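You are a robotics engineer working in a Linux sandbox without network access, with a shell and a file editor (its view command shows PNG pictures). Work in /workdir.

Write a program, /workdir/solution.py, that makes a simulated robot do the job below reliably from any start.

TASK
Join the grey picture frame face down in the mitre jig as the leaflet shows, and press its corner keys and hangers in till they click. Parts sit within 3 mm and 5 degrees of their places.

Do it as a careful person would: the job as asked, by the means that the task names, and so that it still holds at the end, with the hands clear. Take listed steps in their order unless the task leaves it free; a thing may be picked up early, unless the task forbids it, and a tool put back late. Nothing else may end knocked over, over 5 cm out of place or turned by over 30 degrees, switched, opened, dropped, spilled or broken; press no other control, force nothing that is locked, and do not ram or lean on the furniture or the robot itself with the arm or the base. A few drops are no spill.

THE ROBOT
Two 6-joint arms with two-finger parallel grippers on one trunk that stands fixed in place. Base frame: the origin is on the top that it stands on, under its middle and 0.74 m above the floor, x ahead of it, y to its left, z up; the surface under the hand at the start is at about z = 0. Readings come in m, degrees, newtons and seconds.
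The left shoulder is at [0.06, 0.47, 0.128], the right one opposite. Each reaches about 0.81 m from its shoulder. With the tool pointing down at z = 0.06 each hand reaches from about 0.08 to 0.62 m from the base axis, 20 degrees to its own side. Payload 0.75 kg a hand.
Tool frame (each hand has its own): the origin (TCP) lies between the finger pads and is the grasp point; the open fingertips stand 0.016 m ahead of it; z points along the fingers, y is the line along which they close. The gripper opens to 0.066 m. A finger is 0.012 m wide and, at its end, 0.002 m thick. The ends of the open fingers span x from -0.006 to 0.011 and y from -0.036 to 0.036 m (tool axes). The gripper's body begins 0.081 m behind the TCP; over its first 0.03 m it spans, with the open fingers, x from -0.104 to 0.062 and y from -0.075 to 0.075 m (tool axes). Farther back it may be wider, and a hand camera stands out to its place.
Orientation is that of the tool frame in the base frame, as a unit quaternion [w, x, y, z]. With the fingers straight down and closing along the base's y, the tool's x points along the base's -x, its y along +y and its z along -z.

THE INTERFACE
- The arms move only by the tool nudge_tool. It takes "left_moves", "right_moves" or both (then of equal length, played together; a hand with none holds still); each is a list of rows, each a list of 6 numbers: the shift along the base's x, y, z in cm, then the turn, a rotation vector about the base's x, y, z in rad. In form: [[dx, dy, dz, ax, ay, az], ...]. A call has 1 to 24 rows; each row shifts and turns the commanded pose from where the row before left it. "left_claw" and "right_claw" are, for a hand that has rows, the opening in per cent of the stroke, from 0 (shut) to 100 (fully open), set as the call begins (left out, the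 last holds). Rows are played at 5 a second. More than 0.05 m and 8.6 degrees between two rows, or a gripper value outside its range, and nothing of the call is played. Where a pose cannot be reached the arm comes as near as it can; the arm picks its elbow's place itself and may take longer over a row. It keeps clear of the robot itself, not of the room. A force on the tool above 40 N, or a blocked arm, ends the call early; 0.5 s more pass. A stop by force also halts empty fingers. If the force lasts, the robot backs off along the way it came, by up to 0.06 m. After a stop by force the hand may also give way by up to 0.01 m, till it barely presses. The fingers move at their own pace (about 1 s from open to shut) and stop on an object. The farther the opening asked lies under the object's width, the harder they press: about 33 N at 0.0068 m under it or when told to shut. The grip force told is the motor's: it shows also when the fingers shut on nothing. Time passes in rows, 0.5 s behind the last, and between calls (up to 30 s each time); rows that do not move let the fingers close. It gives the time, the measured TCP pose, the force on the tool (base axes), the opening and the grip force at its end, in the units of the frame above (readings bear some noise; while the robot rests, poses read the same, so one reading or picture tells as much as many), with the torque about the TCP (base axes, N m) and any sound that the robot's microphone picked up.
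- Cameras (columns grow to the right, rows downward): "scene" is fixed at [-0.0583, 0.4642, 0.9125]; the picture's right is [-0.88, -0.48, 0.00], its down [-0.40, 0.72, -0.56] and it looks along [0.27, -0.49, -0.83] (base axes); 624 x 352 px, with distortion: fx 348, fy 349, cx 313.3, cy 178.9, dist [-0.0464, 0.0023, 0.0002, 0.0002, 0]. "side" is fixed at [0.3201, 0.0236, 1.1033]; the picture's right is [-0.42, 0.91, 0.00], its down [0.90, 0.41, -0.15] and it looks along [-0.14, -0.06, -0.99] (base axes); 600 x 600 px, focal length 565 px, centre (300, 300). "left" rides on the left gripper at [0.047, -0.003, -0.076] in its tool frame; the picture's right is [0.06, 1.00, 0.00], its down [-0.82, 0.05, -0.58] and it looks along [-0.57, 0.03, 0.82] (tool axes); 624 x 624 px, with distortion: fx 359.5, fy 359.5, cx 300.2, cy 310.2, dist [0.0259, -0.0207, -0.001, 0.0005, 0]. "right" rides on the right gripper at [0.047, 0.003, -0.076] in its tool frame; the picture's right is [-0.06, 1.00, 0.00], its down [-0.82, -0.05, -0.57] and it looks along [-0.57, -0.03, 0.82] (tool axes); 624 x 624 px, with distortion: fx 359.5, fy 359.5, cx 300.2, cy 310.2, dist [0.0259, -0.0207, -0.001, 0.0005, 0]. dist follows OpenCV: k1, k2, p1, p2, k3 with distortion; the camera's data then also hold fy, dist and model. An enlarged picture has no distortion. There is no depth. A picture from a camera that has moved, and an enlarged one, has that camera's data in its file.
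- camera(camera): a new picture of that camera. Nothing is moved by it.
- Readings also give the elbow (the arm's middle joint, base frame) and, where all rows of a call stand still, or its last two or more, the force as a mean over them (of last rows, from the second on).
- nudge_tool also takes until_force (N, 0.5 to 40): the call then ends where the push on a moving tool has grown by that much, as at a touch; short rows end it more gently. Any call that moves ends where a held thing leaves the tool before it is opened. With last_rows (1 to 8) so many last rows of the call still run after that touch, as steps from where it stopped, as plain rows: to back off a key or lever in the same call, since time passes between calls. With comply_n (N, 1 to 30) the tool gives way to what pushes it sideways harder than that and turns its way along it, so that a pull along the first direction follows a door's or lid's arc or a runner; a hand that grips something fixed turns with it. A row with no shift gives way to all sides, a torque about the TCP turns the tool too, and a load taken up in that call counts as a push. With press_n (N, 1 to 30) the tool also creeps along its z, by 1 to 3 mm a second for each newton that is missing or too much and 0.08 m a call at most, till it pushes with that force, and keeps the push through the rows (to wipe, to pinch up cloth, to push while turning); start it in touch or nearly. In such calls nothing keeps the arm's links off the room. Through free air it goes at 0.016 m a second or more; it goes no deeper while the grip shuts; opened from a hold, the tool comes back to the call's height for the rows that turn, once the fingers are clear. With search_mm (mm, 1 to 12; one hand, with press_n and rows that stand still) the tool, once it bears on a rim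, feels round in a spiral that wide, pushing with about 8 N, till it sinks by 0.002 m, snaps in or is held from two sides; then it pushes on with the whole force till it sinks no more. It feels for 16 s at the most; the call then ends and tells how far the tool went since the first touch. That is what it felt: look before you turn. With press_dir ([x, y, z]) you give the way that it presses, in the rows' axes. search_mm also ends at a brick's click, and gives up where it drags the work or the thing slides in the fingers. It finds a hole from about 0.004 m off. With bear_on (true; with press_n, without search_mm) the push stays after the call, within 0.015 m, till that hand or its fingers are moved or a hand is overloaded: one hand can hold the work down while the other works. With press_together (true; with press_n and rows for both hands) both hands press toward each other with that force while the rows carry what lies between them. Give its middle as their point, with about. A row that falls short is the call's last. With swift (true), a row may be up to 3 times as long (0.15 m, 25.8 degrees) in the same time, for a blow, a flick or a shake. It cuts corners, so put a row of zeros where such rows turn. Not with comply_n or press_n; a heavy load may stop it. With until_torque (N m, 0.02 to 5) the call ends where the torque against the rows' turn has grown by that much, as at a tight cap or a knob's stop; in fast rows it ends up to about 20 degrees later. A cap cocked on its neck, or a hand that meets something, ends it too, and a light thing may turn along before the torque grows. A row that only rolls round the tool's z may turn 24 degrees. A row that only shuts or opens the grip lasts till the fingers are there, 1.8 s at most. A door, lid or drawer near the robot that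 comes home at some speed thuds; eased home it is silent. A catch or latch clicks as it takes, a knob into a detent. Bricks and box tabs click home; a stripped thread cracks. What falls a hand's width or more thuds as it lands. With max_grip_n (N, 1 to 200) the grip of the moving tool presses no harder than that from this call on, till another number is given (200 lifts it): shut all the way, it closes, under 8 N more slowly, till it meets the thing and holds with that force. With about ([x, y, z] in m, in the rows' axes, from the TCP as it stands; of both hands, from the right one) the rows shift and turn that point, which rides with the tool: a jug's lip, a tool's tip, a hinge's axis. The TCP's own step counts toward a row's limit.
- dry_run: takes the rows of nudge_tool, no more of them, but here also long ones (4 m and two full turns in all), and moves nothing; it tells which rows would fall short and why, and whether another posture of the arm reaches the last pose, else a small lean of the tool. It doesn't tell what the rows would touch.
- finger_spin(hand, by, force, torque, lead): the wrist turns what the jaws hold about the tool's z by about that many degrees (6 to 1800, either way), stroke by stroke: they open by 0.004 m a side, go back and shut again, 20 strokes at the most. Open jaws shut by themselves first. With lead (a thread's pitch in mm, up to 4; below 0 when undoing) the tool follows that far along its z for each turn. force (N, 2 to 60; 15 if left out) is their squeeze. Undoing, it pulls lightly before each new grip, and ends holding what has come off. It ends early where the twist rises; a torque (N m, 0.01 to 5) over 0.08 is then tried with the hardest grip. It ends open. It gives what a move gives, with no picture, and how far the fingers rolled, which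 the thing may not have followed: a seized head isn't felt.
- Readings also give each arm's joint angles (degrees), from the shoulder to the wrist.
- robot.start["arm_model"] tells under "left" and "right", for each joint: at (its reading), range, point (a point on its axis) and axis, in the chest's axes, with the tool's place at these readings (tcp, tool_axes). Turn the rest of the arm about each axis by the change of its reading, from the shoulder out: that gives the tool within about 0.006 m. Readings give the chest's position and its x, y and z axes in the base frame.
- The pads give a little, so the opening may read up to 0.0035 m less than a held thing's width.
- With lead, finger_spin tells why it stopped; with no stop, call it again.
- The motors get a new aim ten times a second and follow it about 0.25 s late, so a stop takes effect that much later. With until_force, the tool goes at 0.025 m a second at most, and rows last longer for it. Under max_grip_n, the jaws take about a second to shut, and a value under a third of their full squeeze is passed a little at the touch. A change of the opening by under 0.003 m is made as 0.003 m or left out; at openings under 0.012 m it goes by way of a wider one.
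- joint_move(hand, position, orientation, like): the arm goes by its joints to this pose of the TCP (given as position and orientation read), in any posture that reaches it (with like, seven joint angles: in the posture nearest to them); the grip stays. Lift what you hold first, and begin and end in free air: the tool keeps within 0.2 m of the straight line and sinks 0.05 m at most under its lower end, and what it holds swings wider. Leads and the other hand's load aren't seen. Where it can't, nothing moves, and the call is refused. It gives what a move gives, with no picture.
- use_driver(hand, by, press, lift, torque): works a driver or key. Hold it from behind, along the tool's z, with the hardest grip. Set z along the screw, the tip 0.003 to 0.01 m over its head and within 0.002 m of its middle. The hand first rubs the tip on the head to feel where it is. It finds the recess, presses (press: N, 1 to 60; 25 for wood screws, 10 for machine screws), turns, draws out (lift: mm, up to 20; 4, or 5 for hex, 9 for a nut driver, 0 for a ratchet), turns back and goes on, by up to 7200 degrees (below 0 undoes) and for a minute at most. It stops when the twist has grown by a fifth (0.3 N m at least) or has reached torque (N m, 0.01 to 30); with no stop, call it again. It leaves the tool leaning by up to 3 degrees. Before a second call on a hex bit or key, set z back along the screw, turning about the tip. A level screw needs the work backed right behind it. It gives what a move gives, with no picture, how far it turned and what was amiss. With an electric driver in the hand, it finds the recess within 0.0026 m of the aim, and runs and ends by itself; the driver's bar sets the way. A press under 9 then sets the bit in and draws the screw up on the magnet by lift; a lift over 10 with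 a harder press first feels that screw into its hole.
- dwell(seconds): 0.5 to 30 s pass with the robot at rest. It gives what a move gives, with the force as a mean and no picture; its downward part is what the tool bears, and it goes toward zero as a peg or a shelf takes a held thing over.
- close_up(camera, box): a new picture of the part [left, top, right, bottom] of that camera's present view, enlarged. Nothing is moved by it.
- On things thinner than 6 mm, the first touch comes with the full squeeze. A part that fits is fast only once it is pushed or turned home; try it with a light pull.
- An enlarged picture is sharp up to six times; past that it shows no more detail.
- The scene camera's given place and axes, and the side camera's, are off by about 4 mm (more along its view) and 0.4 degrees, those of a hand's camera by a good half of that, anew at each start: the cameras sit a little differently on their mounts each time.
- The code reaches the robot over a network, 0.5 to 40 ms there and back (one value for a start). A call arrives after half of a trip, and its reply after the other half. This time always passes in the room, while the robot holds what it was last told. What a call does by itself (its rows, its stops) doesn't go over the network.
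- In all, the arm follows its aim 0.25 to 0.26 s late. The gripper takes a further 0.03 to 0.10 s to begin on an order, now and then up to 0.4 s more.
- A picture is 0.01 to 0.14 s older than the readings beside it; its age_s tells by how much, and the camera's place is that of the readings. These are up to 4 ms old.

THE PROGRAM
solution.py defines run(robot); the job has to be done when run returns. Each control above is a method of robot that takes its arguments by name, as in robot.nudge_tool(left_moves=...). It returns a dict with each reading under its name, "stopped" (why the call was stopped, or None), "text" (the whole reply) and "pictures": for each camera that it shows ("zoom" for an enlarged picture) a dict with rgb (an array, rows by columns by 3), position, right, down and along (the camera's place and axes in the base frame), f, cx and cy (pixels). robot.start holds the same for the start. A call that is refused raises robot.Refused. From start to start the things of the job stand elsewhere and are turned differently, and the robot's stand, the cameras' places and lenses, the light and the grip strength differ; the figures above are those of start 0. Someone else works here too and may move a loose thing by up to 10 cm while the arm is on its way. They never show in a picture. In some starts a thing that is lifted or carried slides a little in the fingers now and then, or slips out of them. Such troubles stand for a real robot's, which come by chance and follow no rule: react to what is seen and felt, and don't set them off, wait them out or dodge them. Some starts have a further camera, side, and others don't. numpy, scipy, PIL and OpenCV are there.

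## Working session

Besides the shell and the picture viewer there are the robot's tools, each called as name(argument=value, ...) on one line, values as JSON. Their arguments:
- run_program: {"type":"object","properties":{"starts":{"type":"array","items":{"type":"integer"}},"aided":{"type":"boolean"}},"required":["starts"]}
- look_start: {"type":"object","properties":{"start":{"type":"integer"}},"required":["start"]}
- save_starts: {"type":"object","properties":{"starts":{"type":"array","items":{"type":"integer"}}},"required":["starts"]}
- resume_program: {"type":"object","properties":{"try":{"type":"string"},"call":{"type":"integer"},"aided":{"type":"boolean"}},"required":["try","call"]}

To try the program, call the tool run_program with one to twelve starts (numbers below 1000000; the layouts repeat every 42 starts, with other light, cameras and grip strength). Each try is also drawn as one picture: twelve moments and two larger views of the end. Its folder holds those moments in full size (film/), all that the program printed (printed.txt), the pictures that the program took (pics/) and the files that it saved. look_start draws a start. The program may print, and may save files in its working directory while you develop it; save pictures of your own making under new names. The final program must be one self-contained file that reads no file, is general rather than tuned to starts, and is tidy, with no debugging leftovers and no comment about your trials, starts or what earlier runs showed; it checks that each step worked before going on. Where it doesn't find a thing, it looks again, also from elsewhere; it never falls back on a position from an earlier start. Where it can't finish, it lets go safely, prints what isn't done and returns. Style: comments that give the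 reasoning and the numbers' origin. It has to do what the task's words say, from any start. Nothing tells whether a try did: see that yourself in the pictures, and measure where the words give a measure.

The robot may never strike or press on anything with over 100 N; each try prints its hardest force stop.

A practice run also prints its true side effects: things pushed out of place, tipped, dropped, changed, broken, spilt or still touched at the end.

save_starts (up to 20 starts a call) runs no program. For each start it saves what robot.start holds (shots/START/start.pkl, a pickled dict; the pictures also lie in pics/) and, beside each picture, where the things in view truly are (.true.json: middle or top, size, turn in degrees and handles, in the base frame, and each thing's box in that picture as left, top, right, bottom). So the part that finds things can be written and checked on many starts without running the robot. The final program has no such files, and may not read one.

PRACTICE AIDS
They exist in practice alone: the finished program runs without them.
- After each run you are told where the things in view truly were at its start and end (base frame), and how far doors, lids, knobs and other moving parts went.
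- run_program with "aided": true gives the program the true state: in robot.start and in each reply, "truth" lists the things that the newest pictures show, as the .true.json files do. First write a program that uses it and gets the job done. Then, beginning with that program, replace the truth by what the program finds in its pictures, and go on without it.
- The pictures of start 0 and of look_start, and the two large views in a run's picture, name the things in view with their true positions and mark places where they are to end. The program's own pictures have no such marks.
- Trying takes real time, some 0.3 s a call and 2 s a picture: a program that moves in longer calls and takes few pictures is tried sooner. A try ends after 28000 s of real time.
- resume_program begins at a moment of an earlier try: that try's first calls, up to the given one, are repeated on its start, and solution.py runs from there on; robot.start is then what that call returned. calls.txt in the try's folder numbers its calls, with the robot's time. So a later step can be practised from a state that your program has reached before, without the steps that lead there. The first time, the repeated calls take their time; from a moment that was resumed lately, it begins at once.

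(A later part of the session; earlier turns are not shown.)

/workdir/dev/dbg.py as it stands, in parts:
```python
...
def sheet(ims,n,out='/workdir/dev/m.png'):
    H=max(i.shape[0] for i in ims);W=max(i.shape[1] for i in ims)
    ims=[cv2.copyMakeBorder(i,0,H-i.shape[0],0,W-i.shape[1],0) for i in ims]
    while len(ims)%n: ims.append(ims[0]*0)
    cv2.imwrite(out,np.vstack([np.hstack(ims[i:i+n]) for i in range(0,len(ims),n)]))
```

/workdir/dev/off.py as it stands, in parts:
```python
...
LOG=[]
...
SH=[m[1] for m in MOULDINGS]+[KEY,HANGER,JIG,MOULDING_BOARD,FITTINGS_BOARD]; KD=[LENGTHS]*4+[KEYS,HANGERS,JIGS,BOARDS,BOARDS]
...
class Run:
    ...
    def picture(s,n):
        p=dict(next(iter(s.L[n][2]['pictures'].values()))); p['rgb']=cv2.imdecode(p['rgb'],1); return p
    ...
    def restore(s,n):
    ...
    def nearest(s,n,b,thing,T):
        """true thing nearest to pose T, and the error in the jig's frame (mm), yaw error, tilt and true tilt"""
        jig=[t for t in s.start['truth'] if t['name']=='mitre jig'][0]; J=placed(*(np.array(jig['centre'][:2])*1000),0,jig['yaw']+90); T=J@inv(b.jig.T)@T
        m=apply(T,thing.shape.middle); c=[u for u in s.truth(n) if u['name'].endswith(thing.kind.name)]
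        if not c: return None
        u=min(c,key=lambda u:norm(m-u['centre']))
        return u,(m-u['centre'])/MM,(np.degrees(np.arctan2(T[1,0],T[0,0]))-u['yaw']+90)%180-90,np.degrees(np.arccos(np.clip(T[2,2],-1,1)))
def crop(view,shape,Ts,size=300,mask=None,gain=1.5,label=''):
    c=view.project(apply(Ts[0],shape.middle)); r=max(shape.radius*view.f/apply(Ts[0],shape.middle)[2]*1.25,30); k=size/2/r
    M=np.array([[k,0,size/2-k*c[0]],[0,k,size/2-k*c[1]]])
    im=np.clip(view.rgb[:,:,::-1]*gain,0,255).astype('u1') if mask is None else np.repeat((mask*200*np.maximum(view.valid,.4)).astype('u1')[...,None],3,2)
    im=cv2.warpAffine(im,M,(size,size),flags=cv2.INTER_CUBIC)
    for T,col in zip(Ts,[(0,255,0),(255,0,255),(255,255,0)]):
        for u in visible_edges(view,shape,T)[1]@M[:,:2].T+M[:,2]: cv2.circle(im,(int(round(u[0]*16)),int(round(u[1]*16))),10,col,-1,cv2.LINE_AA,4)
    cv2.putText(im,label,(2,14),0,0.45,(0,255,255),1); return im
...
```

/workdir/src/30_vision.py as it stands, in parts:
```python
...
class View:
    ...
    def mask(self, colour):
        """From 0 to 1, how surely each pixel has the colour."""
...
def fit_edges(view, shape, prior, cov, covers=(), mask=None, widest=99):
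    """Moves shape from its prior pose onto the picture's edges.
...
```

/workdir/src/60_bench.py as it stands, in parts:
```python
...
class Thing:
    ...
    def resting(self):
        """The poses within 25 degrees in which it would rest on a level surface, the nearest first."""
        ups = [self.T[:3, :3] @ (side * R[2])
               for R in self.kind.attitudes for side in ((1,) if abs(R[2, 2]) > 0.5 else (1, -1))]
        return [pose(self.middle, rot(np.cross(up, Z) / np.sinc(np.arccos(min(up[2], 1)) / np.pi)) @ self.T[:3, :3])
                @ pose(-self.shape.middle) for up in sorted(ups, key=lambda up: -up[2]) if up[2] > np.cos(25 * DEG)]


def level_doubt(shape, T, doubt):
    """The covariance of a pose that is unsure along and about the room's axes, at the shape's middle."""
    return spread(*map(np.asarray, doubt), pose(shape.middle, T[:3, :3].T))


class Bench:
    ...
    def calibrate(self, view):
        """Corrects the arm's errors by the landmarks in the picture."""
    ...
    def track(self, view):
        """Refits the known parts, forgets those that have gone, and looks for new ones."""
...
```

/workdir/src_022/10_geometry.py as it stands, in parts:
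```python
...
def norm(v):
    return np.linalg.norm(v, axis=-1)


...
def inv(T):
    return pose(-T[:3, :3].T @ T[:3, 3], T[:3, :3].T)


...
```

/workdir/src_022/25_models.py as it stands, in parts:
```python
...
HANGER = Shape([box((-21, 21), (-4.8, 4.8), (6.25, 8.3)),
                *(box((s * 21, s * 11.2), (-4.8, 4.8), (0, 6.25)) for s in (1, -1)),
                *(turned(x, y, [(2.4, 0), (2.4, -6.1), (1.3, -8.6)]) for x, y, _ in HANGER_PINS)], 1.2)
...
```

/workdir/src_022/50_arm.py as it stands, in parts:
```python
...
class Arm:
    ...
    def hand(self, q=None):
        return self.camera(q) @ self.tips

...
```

```bash
cd /workdir/dev; cat > t_track.py <<'E'
from off import *
import sys
for name in sys.argv[2:]:
    r=Run(name)
    for n,x in r.snaps.items():
        if x['load']: continue
        b,arm=r.restore(n); near=[p for p in b.parts if SH.index(p.shape) in eval(sys.argv[1]) and norm(p.middle-arm.hand()[:3,3])<.06]
        if not near: continue
        view=arm.view(r.picture(n)); b.calibrate(view); p=near[0]; b.parts=[q for q in b.parts]; T0=p.T; LOG.clear()
        b.discover=lambda *a:(); others=b.parts; b.covers=lambda v,but=None,f=b.covers,b=b,o=others:[(t.shape,inv(v.pose)@t.T) for t in b.landmarks+o if t is not but]; b.parts=[p]; b.track(view)
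        got=r.nearest(n,b,p,p.T); tr=[l[11:] for l in LOG if 'tries' in l]
        if got and norm(got[1])<25: print(name[-2:],n,'A'*(p.anchor is not None),'ok' if p.view is view else 'MISS','err',got[1],'dy %.1f tilt %.0f>%.0f/%d'%(got[2],np.degrees(np.arccos(T0[2,2])),got[3],got[0]['tilt']),*tr)
E
python t_track.py '[5]' 022_start0 022_start1 022_start3 | sed 's/  */ /g; s/\[ /[/g'
```

```text
t0 509 ok err [1.0 -0.6 -0.6] dy 0.1 tilt 85>90/90 0.72 0.72 0.76
t0 511 ok err [1.0 -0.5 -0.9] dy 0.0 tilt 92>90/90 0.73 0.73 0.74
t0 513 ok err [0.8 -0.5 -0.6] dy 0.0 tilt 92>89/90 0.75 0.75 0.79
t0 529 ok err [0.3 -0.3 -2.1] dy -0.5 tilt 90>90/90 0.74 0.74 0.74
t0 532 ok err [0.6 -0.3 -2.3] dy -0.4 tilt 90>91/90 0.69 0.69 0.76
t0 536 ok err [0.4 -0.5 -2.0] dy -0.5 tilt 93>90/90 0.73 0.73 0.73
t0 551 ok err [0.5 -1.0 -0.8] dy 0.7 tilt 90>95/90 0.64 0.64 0.75
t0 553 ok err [1.8 -0.5 -3.1] dy 0.4 tilt 91>91/90 0.66 0.66 0.71
t0 555 ok err [1.4 -1.0 -1.4] dy 0.5 tilt 94>90/90 0.73 0.73 0.75
t0 557 ok err [1.7 -0.5 -2.8] dy 0.5 tilt 92>91/90 0.68 0.68 0.75
t0 559 ok err [1.4 -0.3 -2.1] dy 0.3 tilt 95>90/90 0.78 0.78
t0 574 ok err [1.1 -0.3 -1.9] dy 0.1 tilt 90>90/90 0.75 0.76
t0 576 ok err [1.6 -0.3 -2.7] dy 0.1 tilt 88>90/90 0.75 0.76
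t0 578 ok err [1.5 -0.4 -2.2] dy 0.3 tilt 90>90/90 0.63 0.65 0.70
t0 600 ok err [0.0 -0.4 -1.6] dy 0.3 tilt 8>0/0 0.84 0.84
t0 603 ok err [-1.8 -0.7 0.9] dy 2.2 tilt 13>15/0 0.67 0.67 0.91
t0 605 ok err [-0.9 -0.1 -1.4] dy -0.2 tilt 14>0/0 0.76 0.75
t0 631 ok err [0.5 0.9 -9.3] dy -3.5 tilt 2>1/180 0.62 0.18 0.61
t0 634 ok err [0.8 -1.0 -1.6] dy 0.0 tilt 91>91/90 0.70 0.70 0.74
t0 636 ok err [0.2 -1.3 0.4] dy -0.1 tilt 94>90/90 0.74 0.74 0.76
t0 638 ok err [0.6 -0.8 -1.3] dy -0.0 tilt 92>91/90 0.67 0.67 0.72
t0 640 ok err [0.3 -0.4 -0.4] dy -0.0 tilt 94>90/90 0.70 0.70 0.73
t0 656 ok err [0.9 -0.8 -1.1] dy -0.0 tilt 90>91/90 0.63 0.64 0.68
t0 658 ok err [1.0 -0.7 -1.2] dy -0.1 tilt 97>91/90 0.65 0.64 0.71
t0 660 ok err [0.7 -1.4 -0.6] dy 0.4 tilt 97>90/90 0.73 0.73 0.67
t0 687 ok err [-0.6 -0.4 -0.4] dy 0.1 tilt 180>179/180 0.82 0.82
t0 689 ok err [-0.4 -0.5 -0.5] dy 0.2 tilt 179>180/180 0.81 0.82
t0 789 ok err [0.3 0.0 -1.4] dy -0.2 tilt 6>1/0 0.84 0.84
t0 793 ok err [-1.8 -0.8 0.8] dy 2.7 tilt 13>14/0 0.68 0.68 0.91
t0 796 ok err [-1.3 0.1 -1.6] dy 0.6 tilt 13>0/0 0.82 0.83
t0 828 ok err [-5.4 0.1 -7.6] dy 0.4 tilt 6>1/90 0.73 0.31 0.52
t0 833 ok err [-4.7 0.1 -5.5] dy 0.7 tilt 12>0/90 0.65 0.65 0.68
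t0 835 ok err [-4.5 0.1 -5.4] dy 0.4 tilt 11>1/90 0.68 0.68 0.70
t0 892 ok err [0.1 -0.1 -1.4] dy -1.2 tilt 8>0/0 0.85
t0 896 ok err [-2.5 -0.9 0.3] dy 1.7 tilt 13>16/0 0.69 0.69 0.91
t0 898 ok err [-1.2 -0.8 -1.5] dy -0.4 tilt 15>0/0 0.85 0.85
t1 305 ok err [1.0 -0.1 -0.8] dy -0.4 tilt 106>90/107 0.66 0.66 0.72
t1 308 ok err [0.5 -0.2 -0.5] dy -0.4 tilt 107>108/107 0.61 0.60 0.76
t1 322 ok err [1.0 -0.2 0.2] dy -0.2 tilt 90>90/90 0.75 0.75 0.75
t1 325 ok err [1.1 0.1 -0.6] dy -0.4 tilt 90>89/90 0.86
t1 327 ok err [1.3 0.3 -0.4] dy -0.5 tilt 89>90/90 0.81 0.81
t1 350 ok err [-0.4 -0.0 -9.9] dy -0.1 tilt 4>1/180 0.63 0.21 0.63
t1 353 ok err [0.0 -0.1 -0.6] dy -0.3 tilt 92>90/90 0.76 0.00
t1 356 ok err [-0.8 -0.4 -0.7] dy -0.4 tilt 91>90/90 0.86
t1 358 ok err [-0.8 -0.6 -0.3] dy -0.3 tilt 90>90/90 0.85
t3 338 ok err [1.6 -0.1 -1.8] dy -0.7 tilt 91>90/90 0.72 0.72 0.80
t3 341 ok err [1.4 0.1 -1.1] dy -0.5 tilt 87>91/90 0.77 0.77
t3 346 ok err [1.4 0.0 -0.6] dy -0.6 tilt 92>89/90 0.81 0.81
t3 361 ok err [1.0 -0.0 -1.3] dy -0.8 tilt 90>91/90 0.65 0.65 0.70
t3 363 ok err [1.0 0.1 -1.3] dy -1.0 tilt 96>90/90 0.64 0.64 0.69
t3 365 ok err [0.7 -0.2 -0.8] dy -0.3 tilt 96>90/90 0.75 0.75
t3 393 ok err [2.0 3.2 -1.7] dy -0.3 tilt 91>90/90 0.78 0.78
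t3 396 ok err [2.1 3.3 -1.2] dy 0.1 tilt 91>89/90 0.74 0.74 0.79
```

```bash
cd /workdir/dev; cat > t_hm.py <<'E'
from off import *
cases=[('022_start0',[509,513,529,532,553,557,578,600,603,605,638,656,687,793,796,896,898]),('022_start1',[322,325,356,358]),('022_start3',[338,346,361,363])]
D=[]
for name,ns in cases:
    r=Run(name)
    for n in ns:
        b,arm=r.restore(n); view=arm.view(r.picture(n)); b.calibrate(view); p=min([p for p in b.parts if p.shape is HANGER],key=lambda p:norm(p.middle-arm.hand()[:3,3]))
        p.T=p.resting()[0]; cov=level_doubt(HANGER,p.T,(2,(0.3,0.3,2))); f=fit_edges(view,HANGER,inv(view.pose)@p.T,cov,[],view.mask('brass'))
        D.append((view,f.T,cov,name[-1]+':%d'%n))
ims=[crop(v,HANGER,[T],375,label=l) for v,T,c,l in [D[i] for i in (0,3,6,7,8,9,11,12,16,18,20,22)]]
sheet(ims,4); pickle.dump([(dict(rgb=v.rgb,f=v.f,centre=v.centre,valid=v.valid,soft=v.soft),T,c,l) for v,T,c,l in D],open('hm.pkl','wb'))
E
python t_hm.py
```

```text
(no output)
```

View /workdir/dev/m.png

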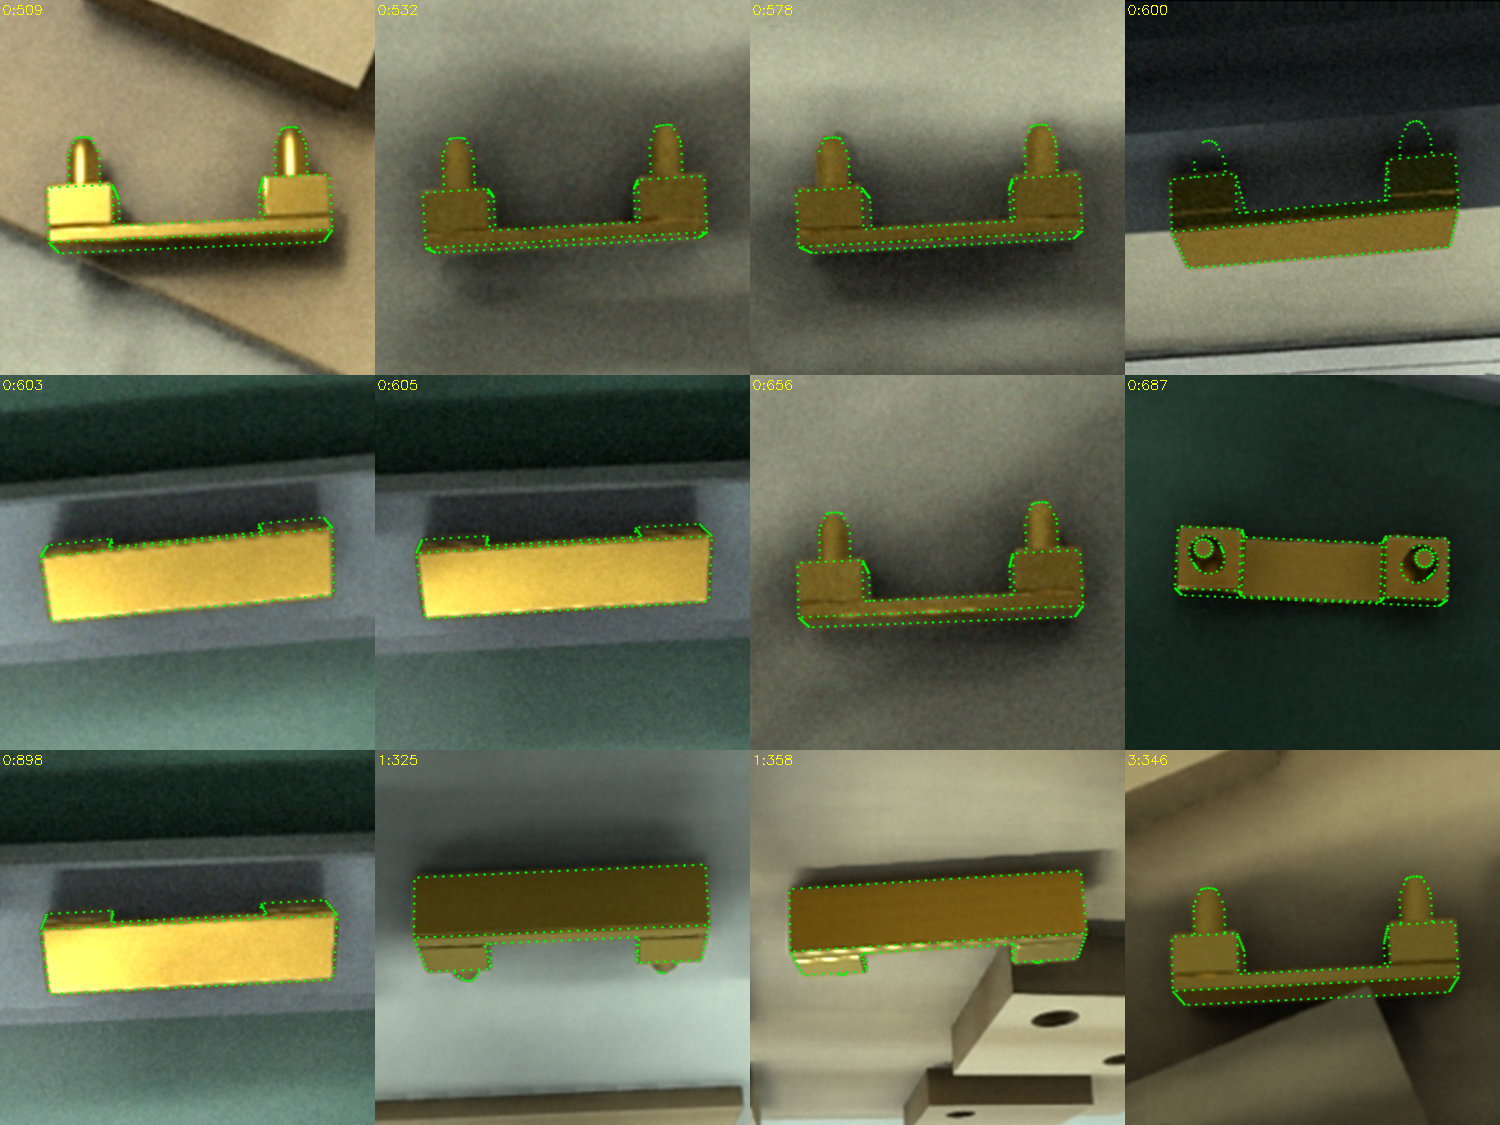

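```bash
cd /workdir; wc -l src/*; cat src/80_job.py
```

```text
   94 src/10_geometry.py
  104 src/20_shapes.py
   84 src/25_models.py
  185 src/30_vision.py
   63 src/40_chain.py
   80 src/45_calibration.py
   49 src/47_relief.py
  204 src/50_arm.py
   72 src/55_search.py
  220 src/60_bench.py
   97 src/70_planning.py
  335 src/80_job.py
 1587 total


# ----------------------------------------------------------------------------- the job

class Seat:
    """Where a part belongs: its poses in the jig's frame (two if it fits either way round)."""

    def __init__(self, name, kind, shape, places, pins=()):
        self.name, self.kind, self.shape, self.places = name, kind, shape, places
        self.pins = np.reshape(pins, (-1, 3)) * MM
        self.part, self.home = None, False


# Tolerances for settling a frame: along its x, y, z in mm, and about them in degrees.
ROUGH, FINE, GUIDED = np.array([(1.5, 1.5, 3, 1.5, 1.5, 1.2), (0.6, 0.6, 1.8, 1, 1, 0.8), (1.5, 1.5, 1.5, 2, 2, 1.5)])


class Job:
    # Points to look at, for the left arm; the right arm takes their mirror images.
    SURVEY = (0.29, 0), (0.36, 0.17), (0.22, 0.25), (0.33, 0.38)

    def __init__(self, robot):
        self.bench = Bench(robot)
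        self.parked, self.cameras, self.failed = set(), [], []
        # The leaflet's steps in their order: four mouldings, then the keys, then the hangers.
        corners = ("near right", -1, -1), ("far right", 1, -1), ("far left", 1, 1), ("near left", -1, 1)
        self.steps = [
            *([Seat(name, LENGTHS, shape, [place])] for name, shape, place in MOULDINGS),
            [Seat(name + " corner key", KEYS, KEY, [placed(86 * a, 116 * b, 34, 90 * k)], KEY_PINS)
             for k, (name, a, b) in enumerate(corners)],
            [Seat(name + " hanger", HANGERS, HANGER, [placed(x, y, 34, yaw + turn) for turn in (0, 180)], HANGER_PINS)
             for name, x, y, yaw in (("far", 79, 0, 90), ("left", 0, 109, 0))]]

    # ------------------------------------------------------------------------- looking around

    def park(self, arm):
        if arm not in self.parked:
            arm.travel(pose((0.27, 0.5 * np.sign(arm.chain.shoulder[1]), 0.2), DOWN), self.bench.relief())
            self.parked.add(arm)

    def go(self, arm, hand, opening=None):
        """Travels with one arm, once the other is out of the way."""
        for other in self.bench.arms:
            if other is not arm:
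                self.park(other)
        self.parked.discard(arm)
        arm.travel(hand, self.bench.relief(), opening)

    def face(self, point, distance=0.34, arms=None):
        """Brings the better placed arm to where it sees the point, from a side not tried lately."""
        relief = self.bench.relief()
        (hand, cost), arm = min(((arm.viewpoint(point, distance, relief, self.cameras[-8:]), arm)
                                 for arm in arms or self.bench.arms), key=lambda way: way[0][1])
        if not np.isfinite(cost):
            raise Trouble("no camera can be brought over that place")
        self.go(arm, hand, STROKE)
        self.cameras.append(arm.camera())
        return arm

    def survey(self):
        """Finds the jig, the boards, the leaflet and the parts, and measures the arms against them."""
        bench, views = self.bench, []
        for arm in bench.arms:
            pictures, own = [], []
            for x, y in self.SURVEY:
                self.face(np.array([x, y * np.sign(arm.chain.shoulder[1]), 0]), arms=[arm])
                pictures.append(bench.picture(arm))
                own.append(arm.view(pictures[-1]))
            arm.table = table_tones(own)
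            arm.find_fingers(pictures)
            for view in own:
                view.table = arm.table
                bench.calibrate(view)
                bench.find_landmarks(view)
            views += own
        # The first corrections were large, so the pictures are gone through again from nearer the truth.
        bench.calibration.forget()
        for view in views:
            bench.calibrate(view)
        bench.find_leaflet(views)
        for view in views:
            bench.track(view)
            debug(bench, view)  #DBG

    def loose(self, shape):
        return [part for part in self.bench.parts if part.shape is shape and part.anchor is None]

    def find(self, kind, shape):
        """The loose parts of a shape. It first follows up what was glimpsed, so that the neighbours are
        known too, and searches the whole table if there is none."""
        bench = self.bench
        sweep = [np.array([x, y, 0]) for y in np.arange(-0.45, 0.46, 0.15) for x in (0.2, 0.38)]
        for _ in range(2 * len(sweep)):
            known = [part for part in bench.parts if part.kind is kind]
            hints = [hint for hint in bench.hints if hint.kind is kind and len(known) < (2 if kind is HANGERS else 4)
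                     and min(norm(hint.middle - arm.chain.shoulder) for arm in bench.arms) < 0.62
                     and all(part.shape.distance(apply(inv(part.T), hint.middle)) > 10 * MM for part in known)]
            if hints:
                point = max(hints, key=lambda hint: hint.fit.score + hint.fit.match).middle
                bench.hints = [hint for hint in bench.hints if hint.kind is not kind or norm(hint.middle - point) > 0.03]
            elif self.loose(shape):
                break
            else:
                point = max(sweep, key=lambda p: min(norm((p - camera[:3, 3])[:2]) for camera in self.cameras[-14:])
                            + 0.2 * p[1] * (1 if kind is LENGTHS else -1))
                sweep = [p for p in sweep if p is not point] or sweep
            say('  hunt', kind.name, point / MM, len(hints))  #DBG
            bench.look(self.face(point, 0.34 if kind is LENGTHS else 0.28))
        if not self.loose(shape):
            raise Trouble(f"no {kind.name} that is needed can be found")
        return self.loose(shape)

    # ------------------------------------------------------------------------- where the parts belong

    def goal(self, seat, near):
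        """The seat's pose that is nearest to near; a fitting's is set by the holes as they were last seen."""
        T = min((self.bench.jig.T @ place for place in seat.places), key=lambda T: angle(inv(T) @ near))
        holes = [apply(part.T, part.shape.holes) for part in self.bench.parts]
        if len(seat.pins) and holes:
            pins, holes = apply(T, seat.pins), np.vstack(holes)
            if len(holes):
                holes = holes[norm(holes - pins[:, None]).argmin(1)]
                if norm(holes - pins).max() < 4 * MM:
                    turn = np.cross(unit(pins[1] - pins[0]), unit(holes[1] - holes[0]))[2]
                    T = pose(holes.mean(0), about(Z, turn)) @ pose(-pins.mean(0)) @ T
        return T

    def offset(self, seat, T):
        """How far (mm) a part at T is to the side of its seat and above it, and how far (degrees) turned."""
        goal = self.goal(seat, T)
        away = (apply(T, seat.shape.middle) - apply(goal, seat.shape.middle)) / MM
        return norm(away[:2]), away[2], angle(inv(goal) @ T) / DEG

    def sits(self, seat, T):
        """Whether a moulding lies in its place, or a fitting has both pins at least started in their holes."""
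        aside, above, turn = self.offset(seat, T)
        return aside < 2.5 and (abs(above) < 3 and turn < 4 if seat.kind is LENGTHS else above < 6.5 and turn < 12)

    def occupant(self, seat):
        return seat.part if seat.part in self.bench.parts and seat.part.anchor is not None else None

    def anchor(self, part):
        """Notes whether a part that has just been seen from close by sits in one of the seats."""
        part.anchor = None
        for seat in itertools.chain(*self.steps):
            if seat.shape is part.shape and self.sits(seat, part.T):
                seat.part, part.anchor = part, inv(self.bench.jig.T) @ part.T
                if seat.kind is LENGTHS:
                    part.anchor = seat.places[0]
        return part.anchor is not None

    def unfinished(self):
        """The seats that are still open, step by step."""
        steps = [[seat for seat in step if not (self.occupant(seat) and (seat.home or seat.kind is LENGTHS))]
                 for step in self.steps]
        return [step for step in steps if step]

    # ------------------------------------------------------------------------- handling

    def watch(self, arm, part):
        """Looks, and makes sure that the part is where the hand is going."""
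        view = self.bench.look(arm)
        if part.view is not view:
            if part in self.bench.parts:
                self.bench.forget(part)
            raise Trouble(f"the {part.kind.name} is not where it was")

    def pick(self, part, route):
        bench, chosen = self.bench, None
        for _ in range(3):
            cost, choice = route.start(part, self.failed, chosen)
            say('  pick', part.kind.name, part.middle / MM, 'cost %.1f' % cost, *choice)  #DBG
            if not np.isfinite(cost):
                bench.forget(part)
                raise Trouble(f"no hand can take the {part.kind.name} as it lies")
            if choice == chosen:
                break
            chosen = choice
            arm, grasp, opening = bench.arms[choice[0]], route.grasps[choice[1]], route.width + (WIDE, NARROW)[choice[2]]
            self.go(arm, shifted(part.T @ grasp, 40 * MM * Z), opening)
            self.watch(arm, part)
            if self.anchor(part):
                return None
        arm.settle(HAND, shifted(part.T @ grasp, 18 * MM * Z), ROUGH)
        self.watch(arm, part)
        self.failed.append(part.T @ grasp)
        error = arm.settle(HAND, part.T @ grasp, ROUGH * [1, 0.7, 0.4, 1, 1, 1], 4)
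        if norm(error[:3]) > 3:
            raise Trouble(f"the fingers don't get down beside the {part.kind.name}")
        arm.grip(0)
        say('  gripped %.1f' % (arm.opening / MM))  #DBG
        # The pads give, so the opening may read 3.5 mm under the width.
        if not -4.5 * MM < arm.opening - route.width < 2 * MM:
            arm.grip(opening)
            raise Trouble(f"the fingers did not close on the {part.kind.name}")
        self.failed.pop()
        bench.parts.remove(part)
        part.T, arm.load = inv(grasp), part
        arm.lift(25 * MM)
        self.check(arm)
        return arm

    def check(self, arm):
        """Looks at the part in the fingers."""
        if arm.opening < GRASPS[arm.load.kind][0] - 5 * MM:
            raise Trouble(f"the {arm.load.kind.name} has slipped out")
        self.bench.look(arm)

    def release(self, arm):
        part, arm.load = arm.load, None
        part.T = arm.hand() @ part.T
        part.cov = level_doubt(part.shape, part.T, (2, 2) if part.kind is LENGTHS else (3, 12))
        self.bench.parts.append(part)
        arm.grip(GRASPS[part.kind][0] + NARROW + 2 * MM)
        arm.lift(35 * MM)
        self.watch(arm, part)
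        self.anchor(part)
        say('  released', part.anchor is not None, part.middle / MM)  #DBG

    def lower(self, arm, T, height, tolerance, tries=8, learn=0.5):
        """Settles the part's middle at so many mm over where it is at T."""
        middle = pose(arm.load.shape.middle, T[:3, :3].T @ about(Z, np.arctan2(T[1, 0], T[0, 0])))
        return arm.settle(arm.load.T @ middle, shifted(T @ middle, height * MM * Z), tolerance, tries, learn)

    def put_down(self, arm, T):
        self.lower(arm, T, 10, 2 * ROUGH)
        self.lower(arm, T, -0.5, GUIDED, 2, 0)
        self.release(arm)

    def lay(self, arm, seat, T):
        """Lays a moulding in the jig. A short one comes down a little outside of its place, so that it
        passes the mitres of the long ones; the stops' chamfers then lead it in."""
        outward = -T[:3, 1] * MM * (seat.shape.radius < 0.1)
        self.lower(arm, shifted(T, 2.5 * outward), 23, ROUGH * 0.7)
        self.check(arm)
        self.lower(arm, shifted(T, 2.5 * outward), 16, ROUGH * 0.6, 4)
        self.lower(arm, T, 8, GUIDED, 1, 0)
        self.lower(arm, T, -1.5, GUIDED, 2, 0)
        self.check(arm)
        say('  laid', np.array(self.offset(seat, arm.hand() @ arm.load.T)))  #DBG
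        if not self.sits(seat, arm.hand() @ arm.load.T):
            raise Trouble(f"the {seat.name} does not go down in the jig")
        self.release(arm)

    def insert(self, arm, seat, T):
        """Starts a fitting's pins in their holes, far enough for it to stay there."""
        for _ in range(3):
            self.lower(arm, self.goal(seat, T), 12, FINE * 1.5)
            self.check(arm)
            self.lower(arm, self.goal(seat, T), 10.5, FINE)
            self.lower(arm, self.goal(seat, T), 3, GUIDED, 2, 0)
            self.check(arm)
            say('  inserted', np.array(self.offset(seat, arm.hand() @ arm.load.T)))  #DBG
            if self.sits(seat, arm.hand() @ arm.load.T):
                return self.release(arm)
            arm.lift(8 * MM)
            self.check(arm)
        raise Trouble(f"the {seat.name} does not find its holes")

    def press(self, seat):
        bench, part = self.bench, self.occupant(seat)
        opening, presses = PRESSES[seat.kind]
        cost = effort(bench, bench.relief(but=part), part.T @ presses, opening)
        side, index = np.unravel_index(cost.argmin(), cost.shape)
        arm = bench.arms[side]
        say('  press', seat.name, arm.side, index, '%.1f' % cost.min())  #DBG
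        self.go(arm, shifted(part.T @ presses[index], 25 * MM * Z), opening)
        self.watch(arm, part)
        above = self.offset(seat, part.T)[1]
        arm.settle(HAND, shifted(self.goal(seat, part.T) @ presses[index], (above + 2) * MM * Z), ROUGH * 0.6)
        firm = arm.press()
        arm.lift(30 * MM)
        part.anchor, part.cov = None, level_doubt(part.shape, part.T, (3, 5))
        self.watch(arm, part)
        self.anchor(part)
        # One that had clicked before stays silent, but then it lies flat after the full force.
        seat.home = arm.clicked or firm and self.offset(seat, part.T)[1] < 1.2
        say('  pressed', arm.clicked, firm, np.array(self.offset(seat, part.T)))  #DBG
        if not seat.home:
            raise Trouble(f"the {seat.name} did not click")

    def advance(self, seats):
        """Takes the step one move further: presses a fitting that is started, or moves a part on."""
        bench, kind, shape = self.bench, seats[0].kind, seats[0].shape
        arm = next((arm for arm in bench.arms if arm.load), None)
        started = [seat for seat in seats if self.occupant(seat)]
        if started and not arm:
            return self.press(started[0])
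        if arm and arm.load.shape is not shape:
            kind, shape, seats = arm.load.kind, arm.load.shape, []
        parts = [] if arm else self.find(kind, shape)
        goals = [(seat, bench.jig.T @ place) for seat in seats if seat not in started for place in seat.places]
        route = Route(bench, kind, shape, [T for _, T in goals])
        if not arm:
            arm = self.pick(min(parts, key=lambda part: route.start(part, self.failed)[0]), route)
            if not arm:
                return None
            route.relief = bench.relief()
        index = route.end(arm)
        T = route.places[index]
        say('  to', goals[index][0].name if index < len(goals) else 'rest', T[:3, 3] / MM, rotvec(T) / DEG, 'left %.1f' % route.left[index], len(route.places))  #DBG
        self.go(arm, shifted(T, (32 if kind is LENGTHS else 24) * MM * Z) @ inv(arm.load.T))
        self.check(arm)
        if index >= len(goals):
            self.put_down(arm, T)
        elif kind is LENGTHS:
            self.lay(arm, *goals[index])
        else:
            self.insert(arm, *goals[index])

    def recover(self):
        for arm in self.bench.arms:
            if arm.load and arm.opening < GRASPS[arm.load.kind][0] - 5 * MM:
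                arm.load.T = arm.hand() @ arm.load.T
                arm.load.T[2, 3] = 20 * MM
                self.bench.hints.append(arm.load)
                arm.load = None
            if arm.hand()[2, 3] < 70 * MM:
                arm.lift(25 * MM)

    def work(self):
        self.survey()
        troubles = 0
        while self.unfinished() and troubles < 8:
            try:
                stage(self)  #DBG
                self.advance(self.unfinished()[0])
            except Trouble as trouble:
                print("Trying again:", trouble)
                say('TROUBLE', trouble)  #DBG
                troubles += 1
                self.recover()
        for arm in self.bench.arms:
            self.park(arm)
        print("left:", [seat.name for step in self.unfinished() for seat in step])
```

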